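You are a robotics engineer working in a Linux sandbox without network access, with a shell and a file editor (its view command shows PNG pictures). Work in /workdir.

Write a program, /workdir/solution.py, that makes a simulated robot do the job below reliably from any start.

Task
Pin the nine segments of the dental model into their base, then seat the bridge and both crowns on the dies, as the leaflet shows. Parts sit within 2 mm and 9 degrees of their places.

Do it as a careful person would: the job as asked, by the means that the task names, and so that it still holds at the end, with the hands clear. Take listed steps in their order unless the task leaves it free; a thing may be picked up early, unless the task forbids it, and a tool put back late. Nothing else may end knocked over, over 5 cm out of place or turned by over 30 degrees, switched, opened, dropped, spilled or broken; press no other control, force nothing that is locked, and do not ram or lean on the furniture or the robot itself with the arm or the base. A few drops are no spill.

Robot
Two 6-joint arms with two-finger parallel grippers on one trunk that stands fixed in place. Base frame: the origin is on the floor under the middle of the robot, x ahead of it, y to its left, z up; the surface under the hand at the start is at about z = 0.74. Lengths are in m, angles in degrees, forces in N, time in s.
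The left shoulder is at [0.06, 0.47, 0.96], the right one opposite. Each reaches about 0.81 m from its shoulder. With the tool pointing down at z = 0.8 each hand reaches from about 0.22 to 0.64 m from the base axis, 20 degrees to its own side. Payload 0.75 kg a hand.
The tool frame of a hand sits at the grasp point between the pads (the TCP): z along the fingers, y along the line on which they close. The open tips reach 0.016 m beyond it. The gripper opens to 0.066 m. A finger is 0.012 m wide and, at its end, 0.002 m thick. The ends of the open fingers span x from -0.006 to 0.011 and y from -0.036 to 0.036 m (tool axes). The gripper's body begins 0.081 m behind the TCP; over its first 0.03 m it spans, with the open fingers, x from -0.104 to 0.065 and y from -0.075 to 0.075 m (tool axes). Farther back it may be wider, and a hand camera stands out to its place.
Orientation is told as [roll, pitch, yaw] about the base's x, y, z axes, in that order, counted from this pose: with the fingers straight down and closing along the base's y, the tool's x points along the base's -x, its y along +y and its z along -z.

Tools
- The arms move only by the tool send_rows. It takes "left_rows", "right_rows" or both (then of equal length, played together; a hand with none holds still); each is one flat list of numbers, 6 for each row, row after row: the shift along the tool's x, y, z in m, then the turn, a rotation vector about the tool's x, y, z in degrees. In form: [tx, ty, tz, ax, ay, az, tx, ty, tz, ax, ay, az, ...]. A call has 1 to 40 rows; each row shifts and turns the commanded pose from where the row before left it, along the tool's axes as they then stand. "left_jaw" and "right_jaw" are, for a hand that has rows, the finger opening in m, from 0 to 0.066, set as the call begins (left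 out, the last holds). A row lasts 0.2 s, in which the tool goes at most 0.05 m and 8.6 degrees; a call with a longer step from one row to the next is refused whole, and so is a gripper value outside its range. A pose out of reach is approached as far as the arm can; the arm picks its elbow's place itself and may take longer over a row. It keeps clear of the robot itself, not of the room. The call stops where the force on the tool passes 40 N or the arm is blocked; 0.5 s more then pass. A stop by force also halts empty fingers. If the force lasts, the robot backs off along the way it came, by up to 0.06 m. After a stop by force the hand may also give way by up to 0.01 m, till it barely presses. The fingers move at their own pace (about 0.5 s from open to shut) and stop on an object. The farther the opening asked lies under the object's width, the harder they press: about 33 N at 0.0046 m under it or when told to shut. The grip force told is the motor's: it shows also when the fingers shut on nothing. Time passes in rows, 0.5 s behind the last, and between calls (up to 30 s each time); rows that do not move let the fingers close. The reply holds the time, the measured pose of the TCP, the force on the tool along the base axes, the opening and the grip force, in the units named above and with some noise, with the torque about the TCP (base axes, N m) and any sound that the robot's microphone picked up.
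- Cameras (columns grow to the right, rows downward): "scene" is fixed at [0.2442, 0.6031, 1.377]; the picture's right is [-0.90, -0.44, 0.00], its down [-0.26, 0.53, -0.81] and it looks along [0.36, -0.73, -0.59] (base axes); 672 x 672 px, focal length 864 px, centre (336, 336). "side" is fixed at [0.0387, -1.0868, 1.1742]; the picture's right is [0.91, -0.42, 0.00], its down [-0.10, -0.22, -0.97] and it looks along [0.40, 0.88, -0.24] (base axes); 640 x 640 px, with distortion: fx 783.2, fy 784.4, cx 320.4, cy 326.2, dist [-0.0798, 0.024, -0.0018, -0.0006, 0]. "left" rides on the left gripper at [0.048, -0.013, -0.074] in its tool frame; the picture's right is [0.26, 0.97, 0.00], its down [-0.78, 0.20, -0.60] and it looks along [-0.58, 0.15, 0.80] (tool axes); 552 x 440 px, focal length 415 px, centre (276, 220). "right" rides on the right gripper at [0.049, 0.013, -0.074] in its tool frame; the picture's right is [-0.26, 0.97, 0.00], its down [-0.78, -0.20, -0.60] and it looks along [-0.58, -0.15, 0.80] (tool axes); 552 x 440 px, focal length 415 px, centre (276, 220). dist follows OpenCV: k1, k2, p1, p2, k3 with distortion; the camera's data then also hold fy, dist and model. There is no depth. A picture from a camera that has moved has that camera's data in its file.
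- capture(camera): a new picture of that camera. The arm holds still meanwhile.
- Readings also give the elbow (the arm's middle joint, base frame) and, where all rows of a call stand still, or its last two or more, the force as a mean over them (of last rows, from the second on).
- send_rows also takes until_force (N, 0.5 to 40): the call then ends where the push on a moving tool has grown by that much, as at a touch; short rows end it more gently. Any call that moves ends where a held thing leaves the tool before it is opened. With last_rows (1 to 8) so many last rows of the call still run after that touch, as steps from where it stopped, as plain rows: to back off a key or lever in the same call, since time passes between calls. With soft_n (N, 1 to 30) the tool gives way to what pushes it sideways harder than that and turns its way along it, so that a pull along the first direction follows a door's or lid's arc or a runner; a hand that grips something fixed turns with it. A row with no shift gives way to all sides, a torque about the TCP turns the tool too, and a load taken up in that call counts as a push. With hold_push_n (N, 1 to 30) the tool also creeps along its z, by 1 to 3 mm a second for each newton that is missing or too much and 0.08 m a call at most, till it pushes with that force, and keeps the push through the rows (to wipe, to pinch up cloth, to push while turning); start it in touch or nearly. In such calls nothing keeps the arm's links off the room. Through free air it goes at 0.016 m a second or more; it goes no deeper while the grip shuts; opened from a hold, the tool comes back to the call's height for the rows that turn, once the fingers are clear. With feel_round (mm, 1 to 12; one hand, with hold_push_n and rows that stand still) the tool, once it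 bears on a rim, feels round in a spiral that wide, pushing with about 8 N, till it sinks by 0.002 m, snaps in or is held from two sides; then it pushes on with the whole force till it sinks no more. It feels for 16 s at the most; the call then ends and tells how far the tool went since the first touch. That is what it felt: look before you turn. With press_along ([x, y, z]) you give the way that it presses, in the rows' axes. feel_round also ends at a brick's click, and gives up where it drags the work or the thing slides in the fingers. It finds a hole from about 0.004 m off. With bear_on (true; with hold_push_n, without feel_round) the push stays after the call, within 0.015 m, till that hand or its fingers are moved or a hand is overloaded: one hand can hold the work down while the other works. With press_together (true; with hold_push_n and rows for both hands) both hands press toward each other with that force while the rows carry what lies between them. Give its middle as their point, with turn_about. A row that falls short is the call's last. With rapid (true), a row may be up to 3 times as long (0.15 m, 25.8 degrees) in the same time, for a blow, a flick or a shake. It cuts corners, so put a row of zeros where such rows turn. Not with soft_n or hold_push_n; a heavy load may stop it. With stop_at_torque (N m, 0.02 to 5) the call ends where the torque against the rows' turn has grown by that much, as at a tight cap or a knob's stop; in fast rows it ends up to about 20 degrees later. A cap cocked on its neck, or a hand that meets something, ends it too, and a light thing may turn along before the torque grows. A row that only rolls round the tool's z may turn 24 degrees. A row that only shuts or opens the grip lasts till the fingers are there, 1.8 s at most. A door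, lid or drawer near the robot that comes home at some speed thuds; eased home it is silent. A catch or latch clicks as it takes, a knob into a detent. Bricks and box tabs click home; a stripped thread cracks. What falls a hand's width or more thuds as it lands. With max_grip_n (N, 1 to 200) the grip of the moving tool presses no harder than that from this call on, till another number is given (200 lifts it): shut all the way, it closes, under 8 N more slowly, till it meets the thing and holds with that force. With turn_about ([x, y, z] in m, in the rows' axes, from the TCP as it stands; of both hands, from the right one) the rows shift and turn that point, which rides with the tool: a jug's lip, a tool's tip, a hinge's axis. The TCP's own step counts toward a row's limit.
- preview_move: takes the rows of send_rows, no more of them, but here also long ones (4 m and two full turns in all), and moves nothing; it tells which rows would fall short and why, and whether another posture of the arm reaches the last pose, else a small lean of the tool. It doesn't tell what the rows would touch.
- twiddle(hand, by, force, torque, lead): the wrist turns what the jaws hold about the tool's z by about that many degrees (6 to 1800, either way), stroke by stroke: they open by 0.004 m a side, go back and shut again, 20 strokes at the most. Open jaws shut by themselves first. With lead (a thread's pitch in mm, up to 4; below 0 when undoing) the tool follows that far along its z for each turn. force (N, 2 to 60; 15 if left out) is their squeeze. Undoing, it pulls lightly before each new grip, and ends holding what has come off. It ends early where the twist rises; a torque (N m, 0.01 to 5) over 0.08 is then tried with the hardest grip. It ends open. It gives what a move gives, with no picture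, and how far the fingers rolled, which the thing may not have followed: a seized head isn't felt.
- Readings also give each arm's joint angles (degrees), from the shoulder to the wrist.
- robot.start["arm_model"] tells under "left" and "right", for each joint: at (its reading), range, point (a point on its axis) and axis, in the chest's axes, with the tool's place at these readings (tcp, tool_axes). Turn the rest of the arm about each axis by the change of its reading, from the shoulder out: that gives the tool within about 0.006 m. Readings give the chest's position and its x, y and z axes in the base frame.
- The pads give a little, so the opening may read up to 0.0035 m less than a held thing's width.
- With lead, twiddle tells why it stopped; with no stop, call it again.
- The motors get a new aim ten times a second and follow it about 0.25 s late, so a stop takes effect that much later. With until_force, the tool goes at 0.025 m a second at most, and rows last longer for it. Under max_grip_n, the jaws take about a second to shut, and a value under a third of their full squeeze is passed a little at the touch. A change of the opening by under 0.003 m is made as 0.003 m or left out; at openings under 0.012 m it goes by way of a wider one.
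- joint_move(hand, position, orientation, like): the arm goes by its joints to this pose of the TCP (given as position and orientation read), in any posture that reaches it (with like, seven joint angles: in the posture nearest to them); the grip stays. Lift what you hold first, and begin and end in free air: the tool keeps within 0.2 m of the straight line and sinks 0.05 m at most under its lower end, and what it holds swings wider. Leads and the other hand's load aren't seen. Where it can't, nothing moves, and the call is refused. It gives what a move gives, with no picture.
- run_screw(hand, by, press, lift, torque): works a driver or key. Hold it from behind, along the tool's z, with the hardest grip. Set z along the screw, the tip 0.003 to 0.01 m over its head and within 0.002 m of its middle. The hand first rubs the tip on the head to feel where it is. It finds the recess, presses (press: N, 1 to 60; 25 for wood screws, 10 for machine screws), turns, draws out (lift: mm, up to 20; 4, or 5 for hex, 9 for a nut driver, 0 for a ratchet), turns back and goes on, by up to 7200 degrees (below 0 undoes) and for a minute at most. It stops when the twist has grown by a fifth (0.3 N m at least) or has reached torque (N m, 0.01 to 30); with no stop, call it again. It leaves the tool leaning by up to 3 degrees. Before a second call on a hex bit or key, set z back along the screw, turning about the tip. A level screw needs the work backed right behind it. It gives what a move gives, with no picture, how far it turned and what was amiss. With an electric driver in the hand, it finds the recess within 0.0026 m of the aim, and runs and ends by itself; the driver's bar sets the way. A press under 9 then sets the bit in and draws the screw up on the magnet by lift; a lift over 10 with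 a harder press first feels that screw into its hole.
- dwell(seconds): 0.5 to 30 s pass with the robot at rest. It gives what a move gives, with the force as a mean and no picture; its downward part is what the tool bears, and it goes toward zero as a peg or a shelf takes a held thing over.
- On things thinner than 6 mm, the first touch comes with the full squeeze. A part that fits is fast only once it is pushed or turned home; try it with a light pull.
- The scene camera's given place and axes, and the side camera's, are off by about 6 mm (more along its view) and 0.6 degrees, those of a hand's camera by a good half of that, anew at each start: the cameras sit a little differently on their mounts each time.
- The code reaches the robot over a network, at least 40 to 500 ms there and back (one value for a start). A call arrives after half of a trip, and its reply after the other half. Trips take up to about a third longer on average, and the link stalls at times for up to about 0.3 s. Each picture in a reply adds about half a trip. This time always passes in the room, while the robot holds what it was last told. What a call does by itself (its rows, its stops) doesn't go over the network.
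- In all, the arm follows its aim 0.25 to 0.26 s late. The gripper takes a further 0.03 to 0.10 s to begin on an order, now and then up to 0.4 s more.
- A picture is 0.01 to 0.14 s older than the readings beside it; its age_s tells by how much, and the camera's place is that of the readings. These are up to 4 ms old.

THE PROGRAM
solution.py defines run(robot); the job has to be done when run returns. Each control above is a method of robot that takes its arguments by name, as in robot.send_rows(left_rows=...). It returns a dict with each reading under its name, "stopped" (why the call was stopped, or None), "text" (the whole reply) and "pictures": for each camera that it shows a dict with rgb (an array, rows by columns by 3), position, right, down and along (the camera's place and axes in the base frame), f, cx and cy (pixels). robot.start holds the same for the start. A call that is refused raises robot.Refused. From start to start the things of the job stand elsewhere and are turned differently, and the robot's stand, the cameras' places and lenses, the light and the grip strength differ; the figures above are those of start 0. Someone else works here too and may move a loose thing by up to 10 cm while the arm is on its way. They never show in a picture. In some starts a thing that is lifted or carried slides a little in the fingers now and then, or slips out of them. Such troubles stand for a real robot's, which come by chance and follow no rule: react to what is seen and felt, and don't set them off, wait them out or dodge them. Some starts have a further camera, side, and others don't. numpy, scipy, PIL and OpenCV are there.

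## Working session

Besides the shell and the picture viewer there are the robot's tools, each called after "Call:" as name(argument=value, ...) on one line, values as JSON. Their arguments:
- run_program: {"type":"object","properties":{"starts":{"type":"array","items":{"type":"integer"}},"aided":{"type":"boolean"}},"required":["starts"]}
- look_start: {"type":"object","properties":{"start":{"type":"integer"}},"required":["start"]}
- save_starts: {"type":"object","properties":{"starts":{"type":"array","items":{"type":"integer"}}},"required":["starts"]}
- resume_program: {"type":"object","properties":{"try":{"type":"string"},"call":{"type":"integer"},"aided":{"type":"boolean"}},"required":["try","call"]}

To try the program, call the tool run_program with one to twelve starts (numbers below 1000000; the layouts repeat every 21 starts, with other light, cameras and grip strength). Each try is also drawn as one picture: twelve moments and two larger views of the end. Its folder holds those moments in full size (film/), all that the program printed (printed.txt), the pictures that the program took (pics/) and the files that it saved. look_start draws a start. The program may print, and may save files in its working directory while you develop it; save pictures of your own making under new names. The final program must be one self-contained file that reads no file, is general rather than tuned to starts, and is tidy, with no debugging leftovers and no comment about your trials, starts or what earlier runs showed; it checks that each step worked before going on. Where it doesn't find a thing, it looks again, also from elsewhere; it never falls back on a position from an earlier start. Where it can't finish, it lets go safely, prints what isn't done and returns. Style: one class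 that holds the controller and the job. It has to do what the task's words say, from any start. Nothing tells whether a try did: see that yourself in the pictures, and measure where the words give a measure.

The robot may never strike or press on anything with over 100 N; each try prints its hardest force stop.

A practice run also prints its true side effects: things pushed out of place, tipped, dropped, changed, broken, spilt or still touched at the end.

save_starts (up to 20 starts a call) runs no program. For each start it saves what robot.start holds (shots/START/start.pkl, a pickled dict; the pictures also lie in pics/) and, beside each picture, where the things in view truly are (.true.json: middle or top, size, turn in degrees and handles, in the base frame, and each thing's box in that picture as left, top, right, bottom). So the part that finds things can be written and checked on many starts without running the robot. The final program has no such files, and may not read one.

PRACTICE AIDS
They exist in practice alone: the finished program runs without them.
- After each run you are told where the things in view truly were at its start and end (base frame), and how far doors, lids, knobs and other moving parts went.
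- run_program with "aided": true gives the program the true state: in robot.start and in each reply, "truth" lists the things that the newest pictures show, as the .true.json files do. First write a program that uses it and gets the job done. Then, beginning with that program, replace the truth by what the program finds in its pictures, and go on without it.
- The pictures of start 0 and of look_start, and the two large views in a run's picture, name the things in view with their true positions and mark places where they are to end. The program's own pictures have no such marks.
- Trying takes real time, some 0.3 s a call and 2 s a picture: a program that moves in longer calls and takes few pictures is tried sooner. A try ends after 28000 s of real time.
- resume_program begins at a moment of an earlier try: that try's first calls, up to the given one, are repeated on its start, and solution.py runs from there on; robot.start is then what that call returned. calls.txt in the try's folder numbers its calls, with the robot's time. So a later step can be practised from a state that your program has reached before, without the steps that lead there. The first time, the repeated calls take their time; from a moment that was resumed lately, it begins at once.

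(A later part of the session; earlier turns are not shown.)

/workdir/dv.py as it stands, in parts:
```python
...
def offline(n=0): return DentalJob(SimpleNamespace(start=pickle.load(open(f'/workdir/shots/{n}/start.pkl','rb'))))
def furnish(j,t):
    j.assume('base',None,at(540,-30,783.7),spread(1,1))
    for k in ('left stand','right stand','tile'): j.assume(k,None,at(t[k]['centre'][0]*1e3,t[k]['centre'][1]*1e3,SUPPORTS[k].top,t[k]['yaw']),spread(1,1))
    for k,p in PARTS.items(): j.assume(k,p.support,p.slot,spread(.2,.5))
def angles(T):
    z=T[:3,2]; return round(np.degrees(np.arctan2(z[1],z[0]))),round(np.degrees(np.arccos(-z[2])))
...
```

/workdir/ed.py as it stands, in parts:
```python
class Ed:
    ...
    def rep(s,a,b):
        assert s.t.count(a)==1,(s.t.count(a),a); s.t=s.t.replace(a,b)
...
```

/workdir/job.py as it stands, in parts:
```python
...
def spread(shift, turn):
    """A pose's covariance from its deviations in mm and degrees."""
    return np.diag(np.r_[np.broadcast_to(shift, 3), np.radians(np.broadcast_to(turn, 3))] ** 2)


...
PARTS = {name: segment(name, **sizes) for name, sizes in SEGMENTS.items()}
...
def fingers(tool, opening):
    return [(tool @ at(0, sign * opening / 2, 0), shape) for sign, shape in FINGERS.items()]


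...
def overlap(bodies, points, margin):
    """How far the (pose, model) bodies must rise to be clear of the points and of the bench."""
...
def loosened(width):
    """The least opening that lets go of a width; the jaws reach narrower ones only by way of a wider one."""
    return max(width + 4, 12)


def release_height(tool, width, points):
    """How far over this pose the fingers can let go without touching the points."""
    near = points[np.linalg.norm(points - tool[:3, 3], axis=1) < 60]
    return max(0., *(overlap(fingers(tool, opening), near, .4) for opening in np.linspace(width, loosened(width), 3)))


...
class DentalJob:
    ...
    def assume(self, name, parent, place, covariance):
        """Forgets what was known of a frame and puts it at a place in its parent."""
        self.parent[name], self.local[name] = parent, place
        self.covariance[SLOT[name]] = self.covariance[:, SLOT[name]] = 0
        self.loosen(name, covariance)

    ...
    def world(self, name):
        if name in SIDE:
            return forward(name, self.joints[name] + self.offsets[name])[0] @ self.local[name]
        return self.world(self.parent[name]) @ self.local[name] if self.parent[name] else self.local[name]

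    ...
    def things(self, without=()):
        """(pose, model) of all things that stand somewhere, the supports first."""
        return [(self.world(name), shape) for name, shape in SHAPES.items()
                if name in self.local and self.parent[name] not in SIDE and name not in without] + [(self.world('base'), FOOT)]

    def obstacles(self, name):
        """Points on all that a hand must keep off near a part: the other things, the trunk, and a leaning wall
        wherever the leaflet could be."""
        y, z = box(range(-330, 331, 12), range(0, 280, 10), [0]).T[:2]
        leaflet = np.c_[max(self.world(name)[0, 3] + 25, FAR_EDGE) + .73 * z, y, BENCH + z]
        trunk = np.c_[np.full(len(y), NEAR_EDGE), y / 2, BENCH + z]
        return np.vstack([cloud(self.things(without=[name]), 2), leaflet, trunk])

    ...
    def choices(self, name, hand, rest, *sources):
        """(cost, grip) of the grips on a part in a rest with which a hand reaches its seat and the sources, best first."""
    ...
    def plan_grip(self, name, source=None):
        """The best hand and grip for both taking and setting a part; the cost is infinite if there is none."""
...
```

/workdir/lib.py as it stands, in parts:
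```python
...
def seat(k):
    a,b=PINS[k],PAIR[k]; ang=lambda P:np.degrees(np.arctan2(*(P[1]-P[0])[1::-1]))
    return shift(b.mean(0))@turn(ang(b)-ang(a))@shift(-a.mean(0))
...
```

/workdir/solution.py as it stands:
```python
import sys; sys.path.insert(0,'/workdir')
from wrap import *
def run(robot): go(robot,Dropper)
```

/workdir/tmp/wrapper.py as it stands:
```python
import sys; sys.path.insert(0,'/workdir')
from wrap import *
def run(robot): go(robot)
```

```bash
cd /workdir && cat t7.py && cat tplan.py && cat ed.py && cat dv.py && cat sr.py
```

```text
from dv import *
j=offline(4); furnish(j,things(4)); rng=np.random.default_rng(1)
def ang(T): return '%d/%d'%(np.degrees(np.arctan2(T[1,2],T[0,2])),np.degrees(np.arccos(-T[2,2])*-np.sign(T[2,0])))
for name,p in PARTS.items():
    if name[:3] in sys.argv[1:]:
      R=rests(name)
      for i,r in enumerate(R[:3 if 'crown' in name else 8]):
        side=rng.choice([-1,1]) if not p.dies else -1
        j.assume_lying(name,at(rng.uniform(300,480),side*rng.uniform(330,400),BENCH,rng.uniform(0,360))@r,1,1); t=time.time(); s='%s %d %s'%(name[:6],i,'LR'[int(side<0)])
        try:
          for k in range(5):
            g=j.plan_pick(name); P=j.obstacles(name); s+=' | %s%.0f w%.0f %s'%(g.hand[0],g.cost,g.grip.width,ang(j.world(name)@g.grip.tool))
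            setting=steepness(g.grip)+j.reaching(g.hand,g.grip,j.seat_of(name))+j.crowding(name,g.grip,P)
            passing,tk=taker_for(g.grip,j.takers(name,OTHER[g.hand],P) if setting>AWKWARD else [])
            if min(setting,passing)>1.5*HOPELESS:
                d=j.plan_lay(name,[(g.hand,g.grip)]); s+=' lay%.0f %s r%s'%(d.cost,ang(d.tool),rest_of(name,d.rest)); j.assume_lying(name,d.rest,1,1)
            elif passing+PASSING<setting: T={g.hand:g.grip.tool,OTHER[g.hand]:tk.tool}; M=j.plan_meeting(name,T); s+=' PASS%.0f %s up%.1f '%(passing,ang(p.seat@tk.tool),M[2,2])+' '.join(ang(M@T[h])+' s%.1f'%j.strain(h,[M@T[h]]) for h in SIDE); break
            else: s+=' SET%.0f %s'%(setting,ang(p.seat@g.grip.tool)); break
        except Trouble as e: s+=' '+str(e)
        print(s,'%.0fs'%(time.time()-t),flush=True)
    j.assume(name,'base',p.seat,spread(.1,.1))
from dv import *
t0=time.time()
for n in map(int,sys.argv[1:]) if sys.argv[1:] else range(21):
    j=offline(n); furnish(j,things(n)); o=[]
    for k,p in PARTS.items():
        g=j.plan_grip(k); s='%s %.1f'%(k[:3],g.cost)
        if g.cost>6.5 and k[:3]!='can':
            t=time.time()
            try:
                place,h=j.plan_turn(p.support); A=j.world(p.support); s+='->[%s %.0f h%s %.0fs]'%((place-A)[:2,3].round(),np.degrees(gap(A,place)[5]),angles(h),time.time()-t); j.assume(p.support,None,place,spread(1,1)); s+='%.1f'%j.plan_grip(k).cost
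            except Trouble as e: s+=' NOTURN'
        o.append(s); j.assume(k,'base',p.seat,spread(.1,.1))
    print(n,*o,flush=True)
class Ed:
    def __enter__(s): s.t=open('job.py').read(); return s
    def __exit__(s,e,*a):
        if e is None: open('job.py','w').write(s.t)
    def rep(s,a,b):
        assert s.t.count(a)==1,(s.t.count(a),a); s.t=s.t.replace(a,b)
    def between(s,a,b,new):
        assert s.t.count(a)==1,(s.t.count(a),a); i=s.t.index(a); k=s.t.index(b,i+1); s.t=s.t[:i]+new+s.t[k:]
import pickle,json,glob,time,sys,os
from job import *
np.set_printoptions(precision=2,suppress=True,linewidth=200)
def truth(L): return {(('left stand' if t['centre'][1]>0 else 'right stand') if t['name']=='die stand' else 'tile' if t['name']=='mixing tile' else t['name']):t for t in L}
def things(n):
    t={}
    for f in glob.glob(f'/workdir/shots/{n}/pics/*.true.json'): t.update(truth(json.load(open(f))['things']))
    return t
def offline(n=0): return DentalJob(SimpleNamespace(start=pickle.load(open(f'/workdir/shots/{n}/start.pkl','rb'))))
def furnish(j,t):
    j.assume('base',None,at(540,-30,783.7),spread(1,1))
    for k in ('left stand','right stand','tile'): j.assume(k,None,at(t[k]['centre'][0]*1e3,t[k]['centre'][1]*1e3,SUPPORTS[k].top,t[k]['yaw']),spread(1,1))
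    for k,p in PARTS.items(): j.assume(k,p.support,p.slot,spread(.2,.5))
def angles(T):
    z=T[:3,2]; return round(np.degrees(np.arctan2(z[1],z[0]))),round(np.degrees(np.arccos(-z[2])))
def show(T): return np.r_[T[:3,3],Rotation.from_matrix(T[:3,:3]).as_euler('xyz',degrees=True)]
def draw(p,k=2):
    im=cv2.resize(p.image[...,::-1].astype(np.uint8),None,fx=k,fy=k,interpolation=cv2.INTER_CUBIC)
    for o,m,f in getattr(p,'all_marks',[]) or ([p.marks] if hasattr(p,'marks') else []):
        for (u,v),ok in zip(o.pixels,f&(np.abs(m)<1)): cv2.circle(im,(int(((u+.5)*k-.5)*8),int(((v+.5)*k-.5)*8)),5,(0,255,0) if ok else (0,0,255),-1,cv2.LINE_AA,3)
    return im
def picture(shot,hand): return SimpleNamespace(hand=hand,camera=hand+' camera',image=shot['rgb'].astype(np.float32),focal=shot['f'],centre=np.array([shot['cx'],shot['cy']])-.5,size=np.array(shot['rgb'].shape[1::-1]))
"""sr.py runs: recovery summary, one line per part"""
import sys,glob,re
for run in sys.argv[1:]:
  for d in sorted(glob.glob(f'runs/{run}*')):
    print(d[5:]); out=''
    for l in open(d+'/full.txt'):
        l=re.sub(r'np.(float|int)64','',l); s=l.split()
        if not s: continue
        f=[float(x) for x in re.findall(r'-?\d+\.\d*(?:e-?\d+)?',l)]
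        if s[0]=='==':
            if s[1].startswith('lost'): out+=' @'+s[3]
            else: out+='\n '+s[1]+'@'+s[3]
        elif s[0]=='plan': out+=' |%s%.0f r%s t%.0f'%(s[1][0],float(s[2]),s[3][0:2].replace('No','-'),f[3])
        elif s[0]=='grip': out+=' g'
        elif s[0]=='width': out+=' w%.1f/%.1f'%tuple(f[:2])
        elif s[0]=='enter': out+=' e%.0f'%f[2]
        elif s[0]=='free': out+=' rel%.1f'%f[0]
        elif s[0]=='SEATED': out+=' S[%.1f %.1f %.1f|%.0f %.0f %.0f]'%tuple(f[:6])
        elif s[0]=='odd': out+=' odd%.2f'%f[-1]
        elif s[0]=='##' and s[1]=='dropped': k=out.rindex('\n'); out=out[:k]+out[k:].split('|')[0]+' DROP(%d,%d,%d)'%tuple(f[-3:])
        elif s[0]=='##' and s[1] in('laying','passing','searching','pressing','turning'): out+=' '+s[1][:4].upper()+'@'+s[-1]
        elif s[0]=='##' and s[1]=='moved' and 'stand' in l: pass
        elif s[0] in('!!',): out+=' <!!%s>'%s[1]
        elif s[0]=='##' or s[0] in('Trying','Giving') or 'Error' in l: out+=' <'+' '.join(s).replace('Trying again: ','')[:80]+'>'
    print(out.strip('\n'))
```

```bash
cd /workdir && python tplan.py > tmp/plan_before.txt; python - <<'EOF'
from ed import Ed
with Ed() as e:
    e.rep("""        return max(release_height(tool, grip.width, points) - 1, 0) * 6 / PARTS[name].depth
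""","""        height, depth = release_height(tool, grip.width, points), PARTS[name].depth
        return (6 * max(height - 1, 0) + 120 * max(height - .6 * depth, 0)) / depth
""")
EOF
python tplan.py > tmp/plan_after.txt; diff <(sed -E 's/ [0-9]+s\]/]/' tmp/plan_before.txt) <(sed -E 's/ [0-9]+s\]/]/' tmp/plan_after.txt) | cut -c1-200; head -3 tmp/plan_after.txt
```

```text
1c1
< 0 fro 3.9 can 5.1 pur 2.6 pre 2.1 bar 3.3 blu 1.6 red 2.8 gre inf->[[-22.  22.] -20 h(0, 35)]3.9 bac 1.6 sil 2.3 gol 3.3 whi 2.7
---
> 0 fro 3.9 can 5.5 pur 2.6 pre 2.1 bar 3.3 blu 1.6 red 2.8 gre inf->[[-22.  22.] -20 h(0, 35)]3.9 bac 1.6 sil 2.3 gol 3.3 whi 2.7
3c3
< 2 fro 3.5 can 5.0 pur 2.6 pre 2.1 bar 3.3 blu 1.6 red 3.1 gre 2.4 bac 1.6 sil 3.0 gol 1.6 whi 1.9
---
> 2 fro 3.5 can 5.1 pur 2.6 pre 2.1 bar 3.3 blu 1.6 red 3.1 gre 2.4 bac 1.6 sil 3.0 gol 1.6 whi 1.9
5,8c5,8
< 4 fro 4.1 can 5.0 pur 2.6 pre 2.1 bar 3.3 blu 1.6 red 2.8 gre 3.9 bac 1.6 sil 2.3 gol 2.5 whi 2.4
< 5 fro 3.6 can 5.0 pur 2.6 pre 2.1 bar 3.3 blu 1.6 red 2.8 gre 2.8 bac 1.6 sil 2.2 gol 1.5 whi 1.9
< 6 fro 5.3 can 5.0 pur 2.6 pre 2.1 bar 3.3 blu 1.6 red 2.8 gre 2.2 bac 1.6 sil 2.2 gol 1.5 whi 1.9
< 7 fro 3.5 can 5.0 pur 2.6 pre 2.1 bar 3.3 blu 1.6 red 2.8 gre 2.0 bac 1.6 sil 2.3 gol 3.3 whi 2.7
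---
> 4 fro 4.1 can 5.5 pur 2.6 pre 2.1 bar 3.3 blu 1.6 red 2.8 gre 3.9 bac 1.6 sil 2.3 gol 2.5 whi 2.4
> 5 fro 3.6 can 5.2 pur 2.6 pre 2.1 bar 3.3 blu 1.6 red 2.8 gre 2.8 bac 1.6 sil 2.2 gol 1.5 whi 1.9
> 6 fro 5.3 can 5.1 pur 2.6 pre 2.1 bar 3.3 blu 1.6 red 2.8 gre 2.2 bac 1.6 sil 2.2 gol 1.5 whi 1.9
> 7 fro 3.5 can 5.1 pur 2.6 pre 2.1 bar 3.3 blu 1.6 red 2.8 gre 2.0 bac 1.6 sil 2.3 gol 3.3 whi 2.7
10,18c10,18
< 9 fro 3.6 can 5.0 pur 2.6 pre 2.1 bar 3.3 blu 1.6 red 2.8 gre 5.2 bac 1.6 sil 2.7 gol 2.0 whi 1.9
< 10 fro 3.5 can 5.0 pur 2.8 pre 2.1 bar 3.3 blu 1.6 red 2.8 gre 2.0 bac 1.6 sil 2.3 gol 3.3 whi 2.9
< 11 fro 4.2 can 5.0 pur 2.6 pre 2.1 bar 3.3 blu 1.6 red 2.8 gre 7.7->[[-22.  22.] -20 h(0, 25)]2.8 bac 1.6 sil 2.3 gol 2.0 whi 5.9
< 12 fro 3.9 can 5.0 pur 2.6 pre 2.1 bar 3.3 blu 1.6 red 2.8 gre 2.6 bac 1.6 sil 2.3 gol 1.7 whi 2.0
< 13 fro 3.5 can 5.0 pur 2.6 pre 2.1 bar 3.3 blu 1.6 red 2.8 gre 3.1 bac 1.6 sil 2.4 gol 1.6 whi 2.1
< 14 fro 4.4 can 5.0 pur 2.6 pre 2.1 bar 3.3 blu 1.6 red 2.8 gre 2.2 bac 1.6 sil 2.3 gol 7.9->[[0. 0.] -20 h(180, 25)]2.2 whi 2.2
< 15 fro 4.6 can 5.0 pur 2.6 pre 2.5 bar 5.1 blu 1.6 red 2.8 gre 3.9 bac 1.6 sil 3.5 gol 1.6 whi 1.9
< 16 fro 5.7 can 5.0 pur 2.6 pre 2.1 bar 3.3 blu 1.6 red 2.8 gre 2.1 bac 1.6 sil 2.2 gol 1.7 whi 1.9
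< 17 fro 3.5 can 5.0 pur 2.6 pre 2.1 bar 3.3 blu 1.6 red 2.9 gre 2.4 bac 1.6 sil 2.3 gol 1.7 whi 1.9
---
> 9 fro 3.6 can 5.5 pur 2.6 pre 2.1 bar 3.3 blu 1.6 red 2.8 gre 5.2 bac 1.6 sil 2.7 gol 2.0 whi 1.9
> 10 fro 3.5 can 5.1 pur 2.8 pre 2.1 bar 3.3 blu 1.6 red 2.8 gre 2.0 bac 1.6 sil 2.3 gol 3.3 whi 2.9
> 11 fro 4.2 can 5.5 pur 2.6 pre 2.1 bar 3.3 blu 1.6 red 2.8 gre 7.7->[[-22.  22.] -20 h(0, 25)]2.8 bac 1.6 sil 2.3 gol 2.0 whi 5.9
> 12 fro 3.9 can 5.1 pur 2.6 pre 2.1 bar 3.3 blu 1.6 red 2.8 gre 2.6 bac 1.6 sil 2.3 gol 1.7 whi 2.0
> 13 fro 3.5 can 5.5 pur 2.6 pre 2.1 bar 3.3 blu 1.6 red 2.8 gre 3.1 bac 1.6 sil 2.4 gol 1.6 whi 2.1
> 14 fro 4.4 can 5.1 pur 2.6 pre 2.1 bar 3.3 blu 1.6 red 2.8 gre 2.2 bac 1.6 sil 2.3 gol 7.9->[[0. 0.] -20 h(180, 25)]2.2 whi 2.2
> 15 fro 4.6 can 5.5 pur 2.6 pre 2.5 bar 5.1 blu 1.6 red 2.8 gre 3.9 bac 1.6 sil 3.5 gol 1.6 whi 1.9
> 16 fro 5.7 can 5.1 pur 2.6 pre 2.1 bar 3.3 blu 1.6 red 2.8 gre 2.1 bac 1.6 sil 2.2 gol 1.7 whi 1.9
> 17 fro 3.5 can 5.1 pur 2.6 pre 2.1 bar 3.3 blu 1.6 red 2.9 gre 2.4 bac 1.6 sil 2.3 gol 1.7 whi 1.9
20,21c20,21
< 19 fro 3.5 can 5.0 pur 2.6 pre 2.1 bar 3.3 blu 1.6 red 2.8 gre 2.0 bac 1.6 sil 2.2 gol 3.0 whi inf->[[-22.   0.] -20 h(0, 15)]3.1
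< 20 fro 4.0 can 5.1 pur 2.6 pre 2.1 bar 3.3 blu 1.6 red 2.8 gre inf->[[-22.  22.] -20 h(0, 25)]3.1 bac 1.6 sil 2.2 gol 1.6 whi 1.9
---
> 19 fro 3.5 can 5.1 pur 2.6 pre 2.1 bar 3.3 blu 1.6 red 2.8 gre 2.0 bac 1.6 sil 2.2 gol 3.0 whi inf->[[-22.   0.] -20 h(0, 15)]3.1
> 20 fro 4.0 can 5.5 pur 2.6 pre 2.1 bar 3.3 blu 1.6 red 2.8 gre inf->[[-22.  22.] -20 h(0, 25)]3.1 bac 1.6 sil 2.2 gol 1.6 whi 1.9
0 fro 3.9 can 5.5 pur 2.6 pre 2.1 bar 3.3 blu 1.6 red 2.8 gre inf->[[-22.  22.] -20 h(0, 35) 2s]3.9 bac 1.6 sil 2.3 gol 3.3 whi 2.7
1 fro 3.5 can 5.1 pur 2.6 pre 2.1 bar 3.3 blu 1.6 red inf->[[-22.   0.] 10 h(0, 25) 3s]4.2 gre 2.1 bac 1.6 sil 2.3 gol 1.6 whi 1.9
2 fro 3.5 can 5.1 pur 2.6 pre 2.1 bar 3.3 blu 1.6 red 3.1 gre 2.4 bac 1.6 sil 3.0 gol 1.6 whi 1.9
```

```bash
cd /workdir && time python t7.py bar blu red gre bac sil gol whi | cut -c1-200
```

```text
bare r 0 R | r17 w13 -18/-34 lay17 99/50 r4 | l15 w7 0/0 PASS9 -19/40 up0.6 -42/-125 s0.4 87/51 s0.4 27s
bare r 1 L | l29 w13 117/-19 lay29 134/-20 r1 | l29 w13 134/-19 lay29 -152/-20 r1 | l29 w13 -152/-19 lay29 -162/-19 r1 | l29 w13 -162/-19 lay29 -141/-19 r1 | l16 w13 38/-38 lay16 110/50 r4 105s
bare r 2 R | r12 w7 -88/35 PASS7 -19/45 up0.6 -97/45 s0.6 118/77 s0.4 6s
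bare r 3 R | r12 w6 -76/-35 PASS8 -19/45 up0.9 -85/67 s0.5 17/-127 s0.4 6s
bare r 4 R | r15 w7 0/0 PASS9 -19/45 up0.6 -95/71 s0.4 38/129 s0.4 5s
blue d 0 R | r10 w14 -89/48 PASS7 -28/35 up1.0 -28/38 s0.7 40/127 s0.3 9s
blue d 1 R | r14 w13 -142/0 PASS7 -23/35 up0.9 -108/46 s0.5 92/-73 s0.3 7s
blue d 2 R | r9 w11 99/47 PASS5 -23/35 up0.9 -47/46 s0.4 94/117 s0.3 10s
blue d 3 L | l8 w11 41/34 PASS4 21/35 up0.9 -96/95 s0.4 41/39 s0.3 9s
blue d 4 R | r14 w13 -139/-39 PASS9 -63/35 up0.8 -104/71 s0.4 121/111 s0.6 7s
red di 0 L | l6 w13 165/-35 PASS3 62/35 up0.9 -120/-98 s0.5 114/58 s0.5 9s
red di 1 L | l9 w13 126/-20 lay9 58/-19 r1 | l7 w14 -121/48 PASS3 77/35 up0.8 -96/102 s0.4 32/44 s0.4 47s
red di 2 R | r9 w11 -176/-39 PASS5 -37/45 up0.4 -112/-32 s0.4 75/-69 s0.3 6s
red di 3 L | l9 w10 53/-19 PASS4 -2/35 up0.5 -85/-78 s0.3 57/-27 s0.4 8s
red di 4 L | l9 w13 -111/48 PASS6 62/35 up0.6 -93/-101 s0.4 88/-29 s0.4 6s
green  0 L | l9 w13 29/48 PASS5 59/40 up0.8 -117/106 s0.4 93/56 s0.4 11s
green  1 R | r10 w13 169/-39 PASS6 -50/35 up0.8 -33/43 s0.4 71/-94 s0.3 9s
green  2 L | l8 w13 -127/48 PASS4 39/40 up0.3 -66/102 s0.3 38/-39 s0.4 11s
green  3 R | r9 w12 77/-19 PASS5 -10/45 up0.4 -68/-28 s0.4 102/-66 s0.4 9s
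green  4 L | l9 w17 77/0 PASS4 59/40 up0.9 -90/99 s0.3 39/44 s0.4 8s
green  5 L | l10 w13 -117/-35 PASS6 19/40 up0.4 -70/105 s0.3 56/-30 s0.5 6s
back m 0 R | r14 w16 -132/-35 PASS7 -43/45 up0.4 -40/-24 s0.4 48/-98 s0.4 8s
back m 1 R | r11 w16 -122/42 PASS6 -43/45 up0.8 -73/63 s0.3 75/95 s0.4 9s
back m 2 L | l10 w14 76/48 PASS5 41/35 up0.9 -99/111 s0.4 109/51 s0.5 8s
back m 3 L | l7 w10 -120/-19 lay7 24/-18 r3 | r10 w10 24/34 SET7 0/-55 40s
back m 4 L | l12 w14 -111/-39 PASS6 1/35 up0.5 -77/122 s0.3 60/77 s0.3 9s
back m 5 L | l12 w16 -175/-20 PASS7 -3/40 up0.7 -92/115 s0.3 36/53 s0.4 6s
silver 0 R | r2 w10 -107/35 SET1 5/35 1s
silver 1 R | r32 w7 -124/-20 lay32 -43/56 r4 | r6 w10 136/20 lay5 -86/-37 rNone | r2 w10 -61/35 SET1 5/35 22s
silver 2 R | r10 w8 137/-35 lay10 159/49 rNone | r2 w10 -84/35 SET1 5/35 8s
silver 3 R | r18 w8 -74/-19 lay17 100/58 rNone | r3 w10 30/35 SET2 -4/35 9s
silver 4 R | r5 w10 -92/-20 lay5 134/50 rNone | r2 w10 159/35 SET1 5/35 8s
gold c 0 R | r2 w10 -62/35 SET2 36/35 1s
gold c 1 R | r32 w10 136/-35 lay32 73/51 r5 | r4 w10 -106/35 lay3 144/-37 rNone | r2 w10 89/35 SET2 46/35 39s
gold c 2 R | r9 w10 -92/0 lay7 -94/50 rNone | r2 w10 97/35 SET2 46/35 12s
white  0 R | r2 w10 147/40 SET2 29/40 1s
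white  1 R | r32 w10 161/-19 lay32 -77/50 r10 | r4 w10 102/42 lay4 134/-38 rNone | l3 w10 -75/35 SET3 -25/35 36s
white  2 R | r4 w10 -106/-20 lay4 99/51 rNone | r2 w10 -67/35 SET2 39/35 12s
real	9m8.576s
user	8m43.384s
sys	0m25.284s
```

```bash
cd /workdir && cat > t9.py <<'EOF'
from dv import *
import job
for n in (0,2,15):
    j=offline(n); furnish(j,things(n))
    for k,p in PARTS.items():
        g=j.plan_grip(k)
        if g.grip:
            pts=j.obstacles(k); tool=j.world('base')@p.seat@g.grip.tool
            if k[:3]=='can':
                for c,gg in j.choices(k,'left',None,j.world(k))[:6]:
                    T=j.world('base')@p.seat@gg.tool; print('   ',round(c,1),angles(T),round(gg.width,1),[round(overlap(fingers(T,o),pts,.4),1) for o in np.linspace(gg.width,loosened(gg.width),3)])
            if n==0 or k[:3]=='can': print(n,k,angles(tool),round(g.grip.width,1),[round(overlap(fingers(tool,o),pts,.4),1) for o in np.linspace(g.grip.width,loosened(g.grip.width),3)])
        j.assume(k,'base',p.seat,spread(.1,.1))
EOF
python t9.py
```

```text
0 front teeth segment (-51, 35) 6.5 [np.float64(-18.5), np.float64(-18.3), np.float64(-18.4)]
    1.8 (-68, 35) 7.4 [np.float64(7.0), np.float64(7.1), np.float64(7.1)]
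    1.8 (-68, 40) 7.5 [np.float64(7.0), np.float64(7.1), np.float64(7.1)]
    2.0 (-63, 35) 7.4 [np.float64(7.2), np.float64(7.5), np.float64(7.5)]
    2.1 (-68, 45) 7.5 [np.float64(7.0), np.float64(7.1), np.float64(7.1)]
    2.1 (-73, 40) 7.5 [np.float64(6.7), np.float64(6.7), np.float64(6.7)]
    2.2 (-63, 40) 7.4 [np.float64(7.2), np.float64(7.5), np.float64(7.5)]
0 canine segment (-73, 45) 7.5 [np.float64(6.6), np.float64(6.6), np.float64(6.6)]
0 purple die (-2, 30) 3.6 [np.float64(2.6), np.float64(2.4), np.float64(-0.8)]
0 premolar segment (23, 40) 9.0 [np.float64(-11.3), np.float64(-12.7), np.float64(-13.6)]
0 bare ridge segment (-20, 40) 13.5 [np.float64(-0.2), np.float64(-3.9), np.float64(-4.6)]
0 blue die (42, 35) 6.4 [np.float64(1.0), np.float64(0.8), np.float64(0.1)]
0 red die (-42, 45) 6.4 [np.float64(-4.1), np.float64(-4.1), np.float64(-4.1)]
0 back molar segment (41, 35) 10.6 [np.float64(1.0), np.float64(1.0), np.float64(1.0)]
0 silver bridge (11, 30) 10.1 [np.float64(1.0), np.float64(0.8), np.float64(0.1)]
0 gold crown (2, 40) 10.1 [np.float64(-1.7), np.float64(-6.4), np.float64(-6.6)]
0 white crown (9, 45) 10.1 [np.float64(-2.0), np.float64(-6.6), np.float64(-6.6)]
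    1.5 (-53, 35) 7.2 [np.float64(7.4), np.float64(7.4), np.float64(7.1)]
    1.5 (-38, 35) 7.4 [np.float64(7.4), np.float64(7.5), np.float64(7.6)]
    1.5 (-48, 35) 7.3 [np.float64(7.7), np.float64(7.7), np.float64(6.9)]
    1.6 (-43, 35) 7.4 [np.float64(7.7), np.float64(7.7), np.float64(7.2)]
    1.6 (-58, 35) 7.3 [np.float64(7.5), np.float64(7.6), np.float64(7.6)]
    1.6 (-38, 40) 7.5 [np.float64(7.4), np.float64(7.5), np.float64(7.6)]
2 canine segment (-8, 40) 7.2 [np.float64(5.4), np.float64(5.4), np.float64(5.0)]
    1.5 (-53, 35) 7.2 [np.float64(7.4), np.float64(7.4), np.float64(7.1)]
    1.5 (-38, 35) 7.4 [np.float64(7.4), np.float64(7.5), np.float64(7.6)]
    1.5 (-48, 35) 7.3 [np.float64(7.7), np.float64(7.7), np.float64(6.9)]
    1.6 (-43, 35) 7.4 [np.float64(7.7), np.float64(7.7), np.float64(7.2)]
    1.6 (-58, 35) 7.3 [np.float64(7.5), np.float64(7.6), np.float64(7.6)]
    1.6 (-38, 40) 7.5 [np.float64(7.4), np.float64(7.5), np.float64(7.6)]
15 canine segment (-73, 45) 7.5 [np.float64(6.6), np.float64(6.6), np.float64(6.6)]
```

```bash
cd /workdir && python - <<'EOF'
from ed import Ed
with Ed() as e:
    e.rep("120 * max(height - .6 * depth, 0)","150 * max(height - .66 * depth, 0)")
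EOF
python tplan.py 0 2 4 15 > tmp/plan_after.txt; cut -c1-150 tmp/plan_after.txt; cp tmp/wrapper.py solution.py
```

```text
0 fro 3.9 can 5.1 pur 2.6 pre 2.1 bar 3.3 blu 1.6 red 2.8 gre inf->[[-22.  22.] -20 h(0, 35) 3s]3.9 bac 1.6 sil 2.3 gol 3.3 whi 2.7
2 fro 3.5 can 5.1 pur 2.6 pre 2.1 bar 3.3 blu 1.6 red 3.1 gre 2.4 bac 1.6 sil 3.0 gol 1.6 whi 1.9
4 fro 4.1 can 5.1 pur 2.6 pre 2.1 bar 3.3 blu 1.6 red 2.8 gre 3.9 bac 1.6 sil 2.3 gol 2.5 whi 2.4
15 fro 4.6 can 5.1 pur 2.6 pre 2.5 bar 5.1 blu 1.6 red 2.8 gre 3.9 bac 1.6 sil 3.5 gol 1.6 whi 1.9
```

Call:
run_program(starts=[30,31,32,33,34,35,36,37,38,39], aided=true)

```text
start 30: the program ran to its end; ended at 1025 s after 1062 calls; force stops 0; side effects: none; picture: runs/054_start30/film.png
truly, at the start (base frame, m): front teeth segment middle [0.444, 0.137, 0.768], turned -55.0 degrees; canine segment middle [0.468, 0.097, 0.768], turned -55.0 degrees; premolar segment middle [0.393, -0.132, 0.768], turned -66.0 degrees; blue die middle [0.437, -0.232, 0.767], turned -66.0 degrees; green die middle [0.488, 0.069, 0.767], turned -55.0 degrees; purple die middle [0.407, -0.164, 0.767], turned -66.0 degrees; bare ridge segment middle [0.45, -0.263, 0.763], turned -66.0 degrees; red die middle [0.414, 0.175, 0.767], turned -55.0 degrees; back molar segment middle [0.422, -0.197, 0.767], turned -66.0 degrees; gold crown middle [0.596, -0.22, 0.75], turned -100.0 degrees; white crown middle [0.58, -0.308, 0.75], turned -100.0 degrees; silver bridge middle [0.589, -0.264, 0.75], turned -10.0 degrees; die stand middle [0.451, 0.122, 0.751], turned -55.0 degrees; die stand middle [0.422, -0.197, 0.751], turned -66.0 degrees; mixing tile middle [0.588, -0.264, 0.743], turned -100.0 degrees
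truly, at the end (base frame, m): front teeth segment middle [0.517, -0.034, 0.79], turned -75.0 degrees; canine segment middle [0.523, -0.015, 0.79], turned -143.0 degrees; premolar segment middle [0.533, -0.009, 0.79], turned -158.0 degrees; blue die middle [0.546, -0.005, 0.789], turned -168.0 degrees; green die middle [0.558, -0.003, 0.789], turned -176.0 degrees; purple die middle [0.53, -0.05, 0.789], turned -27.0 degrees; bare ridge segment middle [0.537, -0.053, 0.785], turned -19.0 degrees; red die middle [0.546, -0.056, 0.789], turned -12.0 degrees; back molar segment middle [0.56, -0.057, 0.789], turned -5.0 degrees; gold crown middle [0.547, -0.005, 0.803], turned -167.0 degrees; white crown middle [0.558, -0.003, 0.803], turned -176.0 degrees; silver bridge middle [0.539, -0.053, 0.803], turned -19.0 degrees; die stand middle [0.421, -0.197, 0.751], turned -65.0 degrees; die stand middle [0.451, 0.122, 0.751], turned -62.0 degrees; mixing tile middle [0.588, -0.264, 0.743], turned -100.0 degrees
All twelve parts are seated. cpu 126

start 31: the program ran to its end; ended at 1007 s after 1024 calls; force stops 0; side effects: none; picture: runs/054_start31/film.png
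truly, at the start (base frame, m): front teeth segment middle [0.464, 0.138, 0.768], turned -102.0 degrees; canine segment middle [0.451, 0.093, 0.768], turned -102.0 degrees; premolar segment middle [0.498, -0.162, 0.768], turned -118.0 degrees; blue die middle [0.447, -0.259, 0.767], turned -118.0 degrees; green die middle [0.443, 0.059, 0.767], turned -102.0 degrees; purple die middle [0.481, -0.193, 0.767], turned -118.0 degrees; bare ridge segment middle [0.431, -0.288, 0.763], turned -118.0 degrees; red die middle [0.471, 0.186, 0.767], turned -102.0 degrees; back molar segment middle [0.464, -0.225, 0.767], turned -118.0 degrees; gold crown middle [0.593, -0.207, 0.75], turned -84.0 degrees; white crown middle [0.602, -0.297, 0.75], turned -84.0 degrees; silver bridge middle [0.599, -0.252, 0.75], turned 6.0 degrees; die stand middle [0.465, -0.225, 0.751], turned -118.0 degrees; die stand middle [0.458, 0.123, 0.751], turned -102.0 degrees; mixing tile middle [0.598, -0.252, 0.743], turned -84.0 degrees; leaflet middle [0.769, -0.104, 0.873], turned -86.0 degrees
truly, at the end (base frame, m): front teeth segment middle [0.517, -0.033, 0.79], turned -75.0 degrees; canine segment middle [0.523, -0.015, 0.79], turned -143.0 degrees; premolar segment middle [0.533, -0.009, 0.79], turned -158.0 degrees; blue die middle [0.546, -0.005, 0.789], turned -168.0 degrees; green die middle [0.558, -0.003, 0.789], turned -176.0 degrees; purple die middle [0.53, -0.05, 0.789], turned -27.0 degrees; bare ridge segment middle [0.537, -0.053, 0.785], turned -19.0 degrees; red die middle [0.546, -0.056, 0.789], turned -12.0 degrees; back molar segment middle [0.56, -0.057, 0.789], turned -3.0 degrees; gold crown middle [0.546, -0.005, 0.803], turned -165.0 degrees; white crown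 middle [0.557, -0.003, 0.803], turned -176.0 degrees; silver bridge middle [0.539, -0.053, 0.803], turned -19.0 degrees; die stand middle [0.464, -0.226, 0.751], turned -118.0 degrees; die stand middle [0.458, 0.122, 0.751], turned -102.0 degrees; mixing tile middle [0.598, -0.252, 0.743], turned -84.0 degrees; leaflet middle [0.769, -0.104, 0.873], turned -86.0 degrees
All twelve parts are seated. cpu 125

start 32: the program ran to its end; ended at 1462 s after 1086 calls; force stops 0; side effects: none; picture: runs/054_start32/film.png
truly, at the start (base frame, m): front teeth segment middle [0.536, 0.199, 0.768], turned -53.0 degrees; canine segment middle [0.561, 0.16, 0.768], turned -53.0 degrees; premolar segment middle [0.417, -0.104, 0.768], turned -85.0 degrees; blue die middle [0.426, -0.213, 0.767], turned -85.0 degrees; green die middle [0.582, 0.133, 0.767], turned -53.0 degrees; purple die middle [0.42, -0.139, 0.767], turned -85.0 degrees; bare ridge segment middle [0.429, -0.246, 0.763], turned -85.0 degrees; red die middle [0.504, 0.237, 0.767], turned -53.0 degrees; back molar segment middle [0.423, -0.175, 0.767], turned -85.0 degrees; gold crown middle [0.513, -0.133, 0.75], turned -66.0 degrees; white crown middle [0.55, -0.215, 0.75], turned -66.0 degrees; silver bridge middle [0.532, -0.174, 0.75], turned 24.0 degrees; die stand middle [0.423, -0.175, 0.751], turned -85.0 degrees; die stand middle [0.543, 0.185, 0.751], turned -53.0 degrees; mixing tile middle [0.531, -0.174, 0.743], turned -66.0 degrees
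truly, at the end (base frame, m): front teeth segment middle [0.517, -0.033, 0.79], turned -75.0 degrees; canine segment middle [0.523, -0.015, 0.79], turned -143.0 degrees; premolar segment middle [0.533, -0.009, 0.79], turned -157.0 degrees; blue die middle [0.546, -0.004, 0.789], turned -168.0 degrees; green die middle [0.558, -0.003, 0.789], turned -176.0 degrees; purple die middle [0.53, -0.05, 0.789], turned -27.0 degrees; bare ridge segment middle [0.537, -0.053, 0.785], turned -19.0 degrees; red die middle [0.546, -0.055, 0.789], turned -12.0 degrees; back molar segment middle [0.56, -0.058, 0.789], turned -3.0 degrees; gold crown middle [0.546, -0.005, 0.803], turned -171.0 degrees; white crown middle [0.557, -0.003, 0.803], turned -175.0 degrees; silver bridge middle [0.538, -0.053, 0.803], turned -19.0 degrees; die stand middle [0.422, -0.175, 0.751], turned -86.0 degrees; die stand middle [0.522, 0.205, 0.751], turned -73.0 degrees; mixing tile middle [0.531, -0.173, 0.743], turned -86.0 degrees
All twelve parts are seated. cpu 143

start 33: the program ran to its end; ended at 927 s after 991 calls; force stops 0; side effects: none; picture: runs/054_start33/film.png
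truly, at the start (base frame, m): front teeth segment middle [0.505, 0.204, 0.768], turned -78.0 degrees; canine segment middle [0.511, 0.158, 0.768], turned -78.0 degrees; premolar segment middle [0.446, -0.112, 0.768], turned -66.0 degrees; blue die middle [0.49, -0.212, 0.767], turned -66.0 degrees; green die middle [0.518, 0.124, 0.767], turned -78.0 degrees; purple die middle [0.461, -0.144, 0.767], turned -66.0 degrees; bare ridge segment middle [0.504, -0.243, 0.763], turned -66.0 degrees; red die middle [0.492, 0.251, 0.767], turned -78.0 degrees; back molar segment middle [0.475, -0.177, 0.767], turned -66.0 degrees; gold crown middle [0.606, -0.196, 0.75], turned -107.0 degrees; white crown middle [0.58, -0.282, 0.75], turned -107.0 degrees; silver bridge middle [0.593, -0.239, 0.75], turned -17.0 degrees; die stand middle [0.475, -0.177, 0.751], turned -66.0 degrees; die stand middle [0.505, 0.188, 0.751], turned -78.0 degrees; mixing tile middle [0.593, -0.239, 0.743], turned -107.0 degrees; leaflet middle [0.792, -0.084, 0.873], turned -103.0 degrees
truly, at the end (base frame, m): front teeth segment middle [0.517, -0.033, 0.79], turned -75.0 degrees; canine segment middle [0.523, -0.015, 0.79], turned -143.0 degrees; premolar segment middle [0.533, -0.009, 0.79], turned -159.0 degrees; blue die middle [0.546, -0.004, 0.789], turned -168.0 degrees; green die middle [0.558, -0.003, 0.789], turned -176.0 degrees; purple die middle [0.53, -0.05, 0.789], turned -27.0 degrees; bare ridge segment middle [0.537, -0.053, 0.785], turned -19.0 degrees; red die middle [0.546, -0.056, 0.789], turned -12.0 degrees; back molar segment middle [0.56, -0.058, 0.789], turned -3.0 degrees; gold crown middle [0.546, -0.005, 0.803], turned -170.0 degrees; white crown middle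 [0.558, -0.003, 0.803], turned -176.0 degrees; silver bridge middle [0.539, -0.053, 0.803], turned -18.0 degrees; die stand middle [0.475, -0.178, 0.751], turned -67.0 degrees; die stand middle [0.504, 0.188, 0.751], turned -78.0 degrees; mixing tile middle [0.593, -0.239, 0.743], turned -107.0 degrees
All twelve parts are seated. cpu 127

start 34: the program ran to its end; ended at 1133 s after 994 calls; force stops 0; side effects: none; picture: runs/054_start34/film.png
truly, at the start (base frame, m): front teeth segment middle [0.515, 0.139, 0.768], turned -90.0 degrees; canine segment middle [0.512, 0.093, 0.768], turned -90.0 degrees; premolar segment middle [0.394, -0.165, 0.768], turned -77.0 degrees; blue die middle [0.418, -0.272, 0.767], turned -77.0 degrees; green die middle [0.512, 0.058, 0.767], turned -90.0 degrees; purple die middle [0.402, -0.2, 0.767], turned -77.0 degrees; bare ridge segment middle [0.426, -0.305, 0.763], turned -77.0 degrees; red die middle [0.511, 0.188, 0.767], turned -90.0 degrees; back molar segment middle [0.41, -0.235, 0.767], turned -77.0 degrees; gold crown middle [0.506, -0.199, 0.75], turned -70.0 degrees; white crown middle [0.537, -0.283, 0.75], turned -70.0 degrees; silver bridge middle [0.522, -0.241, 0.75], turned 20.0 degrees; die stand middle [0.512, 0.123, 0.751], turned -90.0 degrees; die stand middle [0.41, -0.235, 0.751], turned -77.0 degrees; mixing tile middle [0.521, -0.241, 0.743], turned -70.0 degrees; leaflet middle [0.725, 0.111, 0.873], turned -94.0 degrees
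truly, at the end (base frame, m): front teeth segment middle [0.517, -0.033, 0.79], turned -75.0 degrees; canine segment middle [0.523, -0.014, 0.79], turned -144.0 degrees; premolar segment middle [0.533, -0.009, 0.79], turned -157.0 degrees; blue die middle [0.546, -0.005, 0.789], turned -168.0 degrees; green die middle [0.559, -0.003, 0.789], turned -176.0 degrees; purple die middle [0.53, -0.05, 0.789], turned -27.0 degrees; bare ridge segment middle [0.537, -0.053, 0.785], turned -19.0 degrees; red die middle [0.546, -0.056, 0.789], turned -12.0 degrees; back molar segment middle [0.56, -0.057, 0.789], turned -2.0 degrees; gold crown middle [0.546, -0.005, 0.803], turned -168.0 degrees; white crown middle [0.558, -0.003, 0.803], turned -174.0 degrees; silver bridge middle [0.539, -0.053, 0.803], turned -19.0 degrees; die stand middle [0.409, -0.235, 0.751], turned -77.0 degrees; die stand middle [0.512, 0.123, 0.751], turned -90.0 degrees; mixing tile middle [0.523, -0.239, 0.743], turned -71.0 degrees; leaflet middle [0.725, 0.111, 0.873], turned -94.0 degrees
All twelve parts are seated. cpu 142

start 35: the program ran to its end; ended at 1055 s after 1014 calls; force stops 0; side effects: none; picture: runs/054_start35/film.png
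truly, at the start (base frame, m): front teeth segment middle [0.433, 0.151, 0.768], turned -85.0 degrees; canine segment middle [0.434, 0.105, 0.768], turned -85.0 degrees; premolar segment middle [0.452, -0.143, 0.768], turned -63.0 degrees; blue die middle [0.502, -0.24, 0.767], turned -63.0 degrees; green die middle [0.437, 0.07, 0.767], turned -85.0 degrees; purple die middle [0.468, -0.175, 0.767], turned -63.0 degrees; bare ridge segment middle [0.518, -0.27, 0.763], turned -63.0 degrees; red die middle [0.425, 0.2, 0.767], turned -85.0 degrees; back molar segment middle [0.485, -0.207, 0.767], turned -63.0 degrees; gold crown middle [0.596, -0.201, 0.75], turned -78.0 degrees; white crown middle [0.614, -0.289, 0.75], turned -78.0 degrees; silver bridge middle [0.606, -0.244, 0.75], turned 12.0 degrees; die stand middle [0.431, 0.135, 0.751], turned -85.0 degrees; die stand middle [0.485, -0.206, 0.751], turned -63.0 degrees; mixing tile middle [0.605, -0.245, 0.743], turned -78.0 degrees; leaflet middle [0.768, 0.02, 0.873], turned -86.0 degrees
truly, at the end (base frame, m): front teeth segment middle [0.517, -0.033, 0.79], turned -75.0 degrees; canine segment middle [0.523, -0.015, 0.79], turned -143.0 degrees; premolar segment middle [0.533, -0.009, 0.79], turned -158.0 degrees; blue die middle [0.546, -0.005, 0.789], turned -168.0 degrees; green die middle [0.558, -0.003, 0.789], turned -176.0 degrees; purple die middle [0.53, -0.05, 0.789], turned -27.0 degrees; bare ridge segment middle [0.537, -0.053, 0.785], turned -19.0 degrees; red die middle [0.546, -0.056, 0.789], turned -12.0 degrees; back molar segment middle [0.56, -0.058, 0.789], turned -6.0 degrees; gold crown middle [0.546, -0.005, 0.803], turned -169.0 degrees; white crown middle [0.558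, -0.003, 0.803], turned -174.0 degrees; silver bridge middle [0.539, -0.053, 0.803], turned -19.0 degrees; die stand middle [0.431, 0.135, 0.751], turned -85.0 degrees; die stand middle [0.485, -0.206, 0.751], turned -63.0 degrees; mixing tile middle [0.605, -0.245, 0.743], turned -99.0 degrees
All twelve parts are seated. cpu 122

start 36: the program ran to its end; ended at 1161 s after 1146 calls; force stops 0; side effects: none; picture: runs/054_start36/film.png
truly, at the start (base frame, m): front teeth segment middle [0.401, 0.116, 0.768], turned -70.0 degrees; canine segment middle [0.415, 0.071, 0.768], turned -70.0 degrees; premolar segment middle [0.419, -0.118, 0.768], turned -122.0 degrees; blue die middle [0.36, -0.211, 0.767], turned -122.0 degrees; green die middle [0.427, 0.039, 0.767], turned -70.0 degrees; purple die middle [0.4, -0.148, 0.767], turned -122.0 degrees; bare ridge segment middle [0.342, -0.239, 0.763], turned -122.0 degrees; red die middle [0.381, 0.161, 0.767], turned -70.0 degrees; back molar segment middle [0.38, -0.179, 0.767], turned -122.0 degrees; gold crown middle [0.532, -0.189, 0.75], turned -91.0 degrees; white crown middle [0.53, -0.279, 0.75], turned -91.0 degrees; silver bridge middle [0.532, -0.234, 0.75], turned -1.0 degrees; die stand middle [0.404, 0.1, 0.751], turned -70.0 degrees; die stand middle [0.381, -0.178, 0.751], turned -122.0 degrees; mixing tile middle [0.531, -0.234, 0.743], turned -91.0 degrees; leaflet middle [0.753, 0.108, 0.873], turned -78.0 degrees
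truly, at the end (base frame, m): front teeth segment middle [0.517, -0.033, 0.79], turned -75.0 degrees; canine segment middle [0.523, -0.014, 0.79], turned -144.0 degrees; premolar segment middle [0.533, -0.009, 0.79], turned -157.0 degrees; blue die middle [0.546, -0.005, 0.789], turned -168.0 degrees; green die middle [0.558, -0.003, 0.789], turned -176.0 degrees; purple die middle [0.53, -0.05, 0.789], turned -27.0 degrees; bare ridge segment middle [0.537, -0.053, 0.785], turned -19.0 degrees; red die middle [0.546, -0.056, 0.789], turned -14.0 degrees; back molar segment middle [0.56, -0.057, 0.789], turned -2.0 degrees; gold crown middle [0.546, -0.005, 0.803], turned -169.0 degrees; white crown middle [0.557, -0.003, 0.803], turned -172.0 degrees; silver bridge middle [0.539, -0.053, 0.803], turned -19.0 degrees; die stand middle [0.38, -0.179, 0.751], turned -123.0 degrees; die stand middle [0.405, 0.101, 0.751], turned -70.0 degrees; mixing tile middle [0.531, -0.234, 0.743], turned -91.0 degrees; leaflet middle [0.753, 0.108, 0.873], turned -78.0 degrees
All twelve parts are seated. cpu 155

start 37: the program ran to its end; ended at 992 s after 1061 calls; force stops 0; side effects: none; picture: runs/054_start37/film.png
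truly, at the start (base frame, m): front teeth segment middle [0.399, 0.176, 0.768], turned -77.0 degrees; canine segment middle [0.407, 0.129, 0.768], turned -77.0 degrees; premolar segment middle [0.455, -0.173, 0.768], turned -73.0 degrees; blue die middle [0.487, -0.277, 0.767], turned -73.0 degrees; green die middle [0.414, 0.096, 0.767], turned -77.0 degrees; purple die middle [0.466, -0.207, 0.767], turned -73.0 degrees; bare ridge segment middle [0.497, -0.309, 0.763], turned -73.0 degrees; red die middle [0.385, 0.222, 0.767], turned -77.0 degrees; back molar segment middle [0.476, -0.241, 0.767], turned -73.0 degrees; gold crown middle [0.639, -0.211, 0.75], turned -125.0 degrees; white crown middle [0.587, -0.284, 0.75], turned -125.0 degrees; silver bridge middle [0.614, -0.248, 0.75], turned -35.0 degrees; die stand middle [0.4, 0.159, 0.751], turned -77.0 degrees; die stand middle [0.476, -0.241, 0.751], turned -73.0 degrees; mixing tile middle [0.613, -0.247, 0.743], turned -125.0 degrees
truly, at the end (base frame, m): front teeth segment middle [0.517, -0.033, 0.79], turned -75.0 degrees; canine segment middle [0.523, -0.014, 0.79], turned -144.0 degrees; premolar segment middle [0.533, -0.009, 0.79], turned -157.0 degrees; blue die middle [0.546, -0.005, 0.789], turned -167.0 degrees; green die middle [0.558, -0.003, 0.789], turned -176.0 degrees; purple die middle [0.53, -0.05, 0.789], turned -27.0 degrees; bare ridge segment middle [0.537, -0.053, 0.785], turned -19.0 degrees; red die middle [0.546, -0.055, 0.789], turned -12.0 degrees; back molar segment middle [0.56, -0.057, 0.789], turned -4.0 degrees; gold crown middle [0.546, -0.005, 0.803], turned -170.0 degrees; white crown middle [0.558, -0.003, 0.803], turned -174.0 degrees; silver bridge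 middle [0.539, -0.053, 0.803], turned -19.0 degrees; die stand middle [0.4, 0.159, 0.751], turned -77.0 degrees; die stand middle [0.476, -0.241, 0.751], turned -72.0 degrees; mixing tile middle [0.613, -0.247, 0.743], turned -125.0 degrees
All twelve parts are seated. cpu 128

start 38: the program ran to its end; ended at 1115 s after 947 calls; force stops 0; side effects: none; picture: runs/054_start38/film.png
truly, at the start (base frame, m): front teeth segment middle [0.534, 0.167, 0.768], turned -95.0 degrees; canine segment middle [0.526, 0.12, 0.768], turned -95.0 degrees; premolar segment middle [0.478, -0.121, 0.768], turned -93.0 degrees; blue die middle [0.473, -0.23, 0.767], turned -93.0 degrees; green die middle [0.523, 0.086, 0.767], turned -95.0 degrees; purple die middle [0.476, -0.156, 0.767], turned -93.0 degrees; bare ridge segment middle [0.471, -0.264, 0.763], turned -93.0 degrees; red die middle [0.535, 0.215, 0.767], turned -95.0 degrees; back molar segment middle [0.475, -0.192, 0.767], turned -93.0 degrees; gold crown middle [0.604, -0.188, 0.75], turned -112.0 degrees; white crown middle [0.571, -0.272, 0.75], turned -112.0 degrees; silver bridge middle [0.588, -0.23, 0.75], turned -22.0 degrees; die stand middle [0.529, 0.151, 0.751], turned -95.0 degrees; die stand middle [0.475, -0.192, 0.751], turned -93.0 degrees; mixing tile middle [0.588, -0.23, 0.743], turned -112.0 degrees
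truly, at the end (base frame, m): front teeth segment middle [0.517, -0.033, 0.79], turned -75.0 degrees; canine segment middle [0.523, -0.014, 0.79], turned -145.0 degrees; premolar segment middle [0.533, -0.009, 0.79], turned -158.0 degrees; blue die middle [0.546, -0.005, 0.789], turned -168.0 degrees; green die middle [0.558, -0.003, 0.789], turned -176.0 degrees; purple die middle [0.53, -0.05, 0.789], turned -27.0 degrees; bare ridge segment middle [0.537, -0.053, 0.785], turned -19.0 degrees; red die middle [0.546, -0.056, 0.789], turned -12.0 degrees; back molar segment middle [0.56, -0.057, 0.789], turned -4.0 degrees; gold crown middle [0.546, -0.005, 0.803], turned -170.0 degrees; white crown middle [0.557, -0.003, 0.803], turned -175.0 degrees; silver bridge middle [0.539, -0.053, 0.803], turned -19.0 degrees; die stand middle [0.475, -0.192, 0.751], turned -92.0 degrees; die stand middle [0.528, 0.151, 0.751], turned -95.0 degrees; mixing tile middle [0.588, -0.23, 0.743], turned -112.0 degrees
All twelve parts are seated. cpu 121

start 39: the program ran to its end; ended at 1021 s after 1043 calls; force stops 0; side effects: none; picture: runs/054_start39/film.png
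truly, at the start (base frame, m): front teeth segment middle [0.502, 0.168, 0.768], turned -108.0 degrees; canine segment middle [0.484, 0.125, 0.768], turned -108.0 degrees; premolar segment middle [0.409, -0.156, 0.768], turned -61.0 degrees; blue die middle [0.462, -0.252, 0.767], turned -61.0 degrees; green die middle [0.474, 0.092, 0.767], turned -108.0 degrees; purple die middle [0.426, -0.187, 0.767], turned -61.0 degrees; bare ridge segment middle [0.478, -0.281, 0.763], turned -61.0 degrees; red die middle [0.514, 0.215, 0.767], turned -108.0 degrees; back molar segment middle [0.444, -0.219, 0.767], turned -61.0 degrees; gold crown middle [0.623, -0.176, 0.75], turned -106.0 degrees; white crown middle [0.598, -0.262, 0.75], turned -106.0 degrees; silver bridge middle [0.611, -0.219, 0.75], turned -16.0 degrees; die stand middle [0.494, 0.154, 0.751], turned -108.0 degrees; die stand middle [0.444, -0.219, 0.751], turned -61.0 degrees; mixing tile middle [0.611, -0.219, 0.743], turned -106.0 degrees
truly, at the end (base frame, m): front teeth segment middle [0.517, -0.033, 0.79], turned -75.0 degrees; canine segment middle [0.523, -0.015, 0.79], turned -144.0 degrees; premolar segment middle [0.533, -0.009, 0.79], turned -157.0 degrees; blue die middle [0.546, -0.005, 0.789], turned -168.0 degrees; green die middle [0.559, -0.003, 0.789], turned -175.0 degrees; purple die middle [0.53, -0.05, 0.789], turned -26.0 degrees; bare ridge segment middle [0.537, -0.053, 0.785], turned -19.0 degrees; red die middle [0.546, -0.055, 0.789], turned -12.0 degrees; back molar segment middle [0.56, -0.058, 0.789], turned -2.0 degrees; gold crown middle [0.546, -0.005, 0.803], turned -170.0 degrees; white crown middle [0.558, -0.003, 0.803], turned -176.0 degrees; silver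 bridge middle [0.538, -0.053, 0.803], turned -19.0 degrees; die stand middle [0.443, -0.219, 0.751], turned -60.0 degrees; die stand middle [0.494, 0.154, 0.751], turned -108.0 degrees; mixing tile middle [0.611, -0.219, 0.743], turned -106.0 degrees
All twelve parts are seated. cpu 129
```

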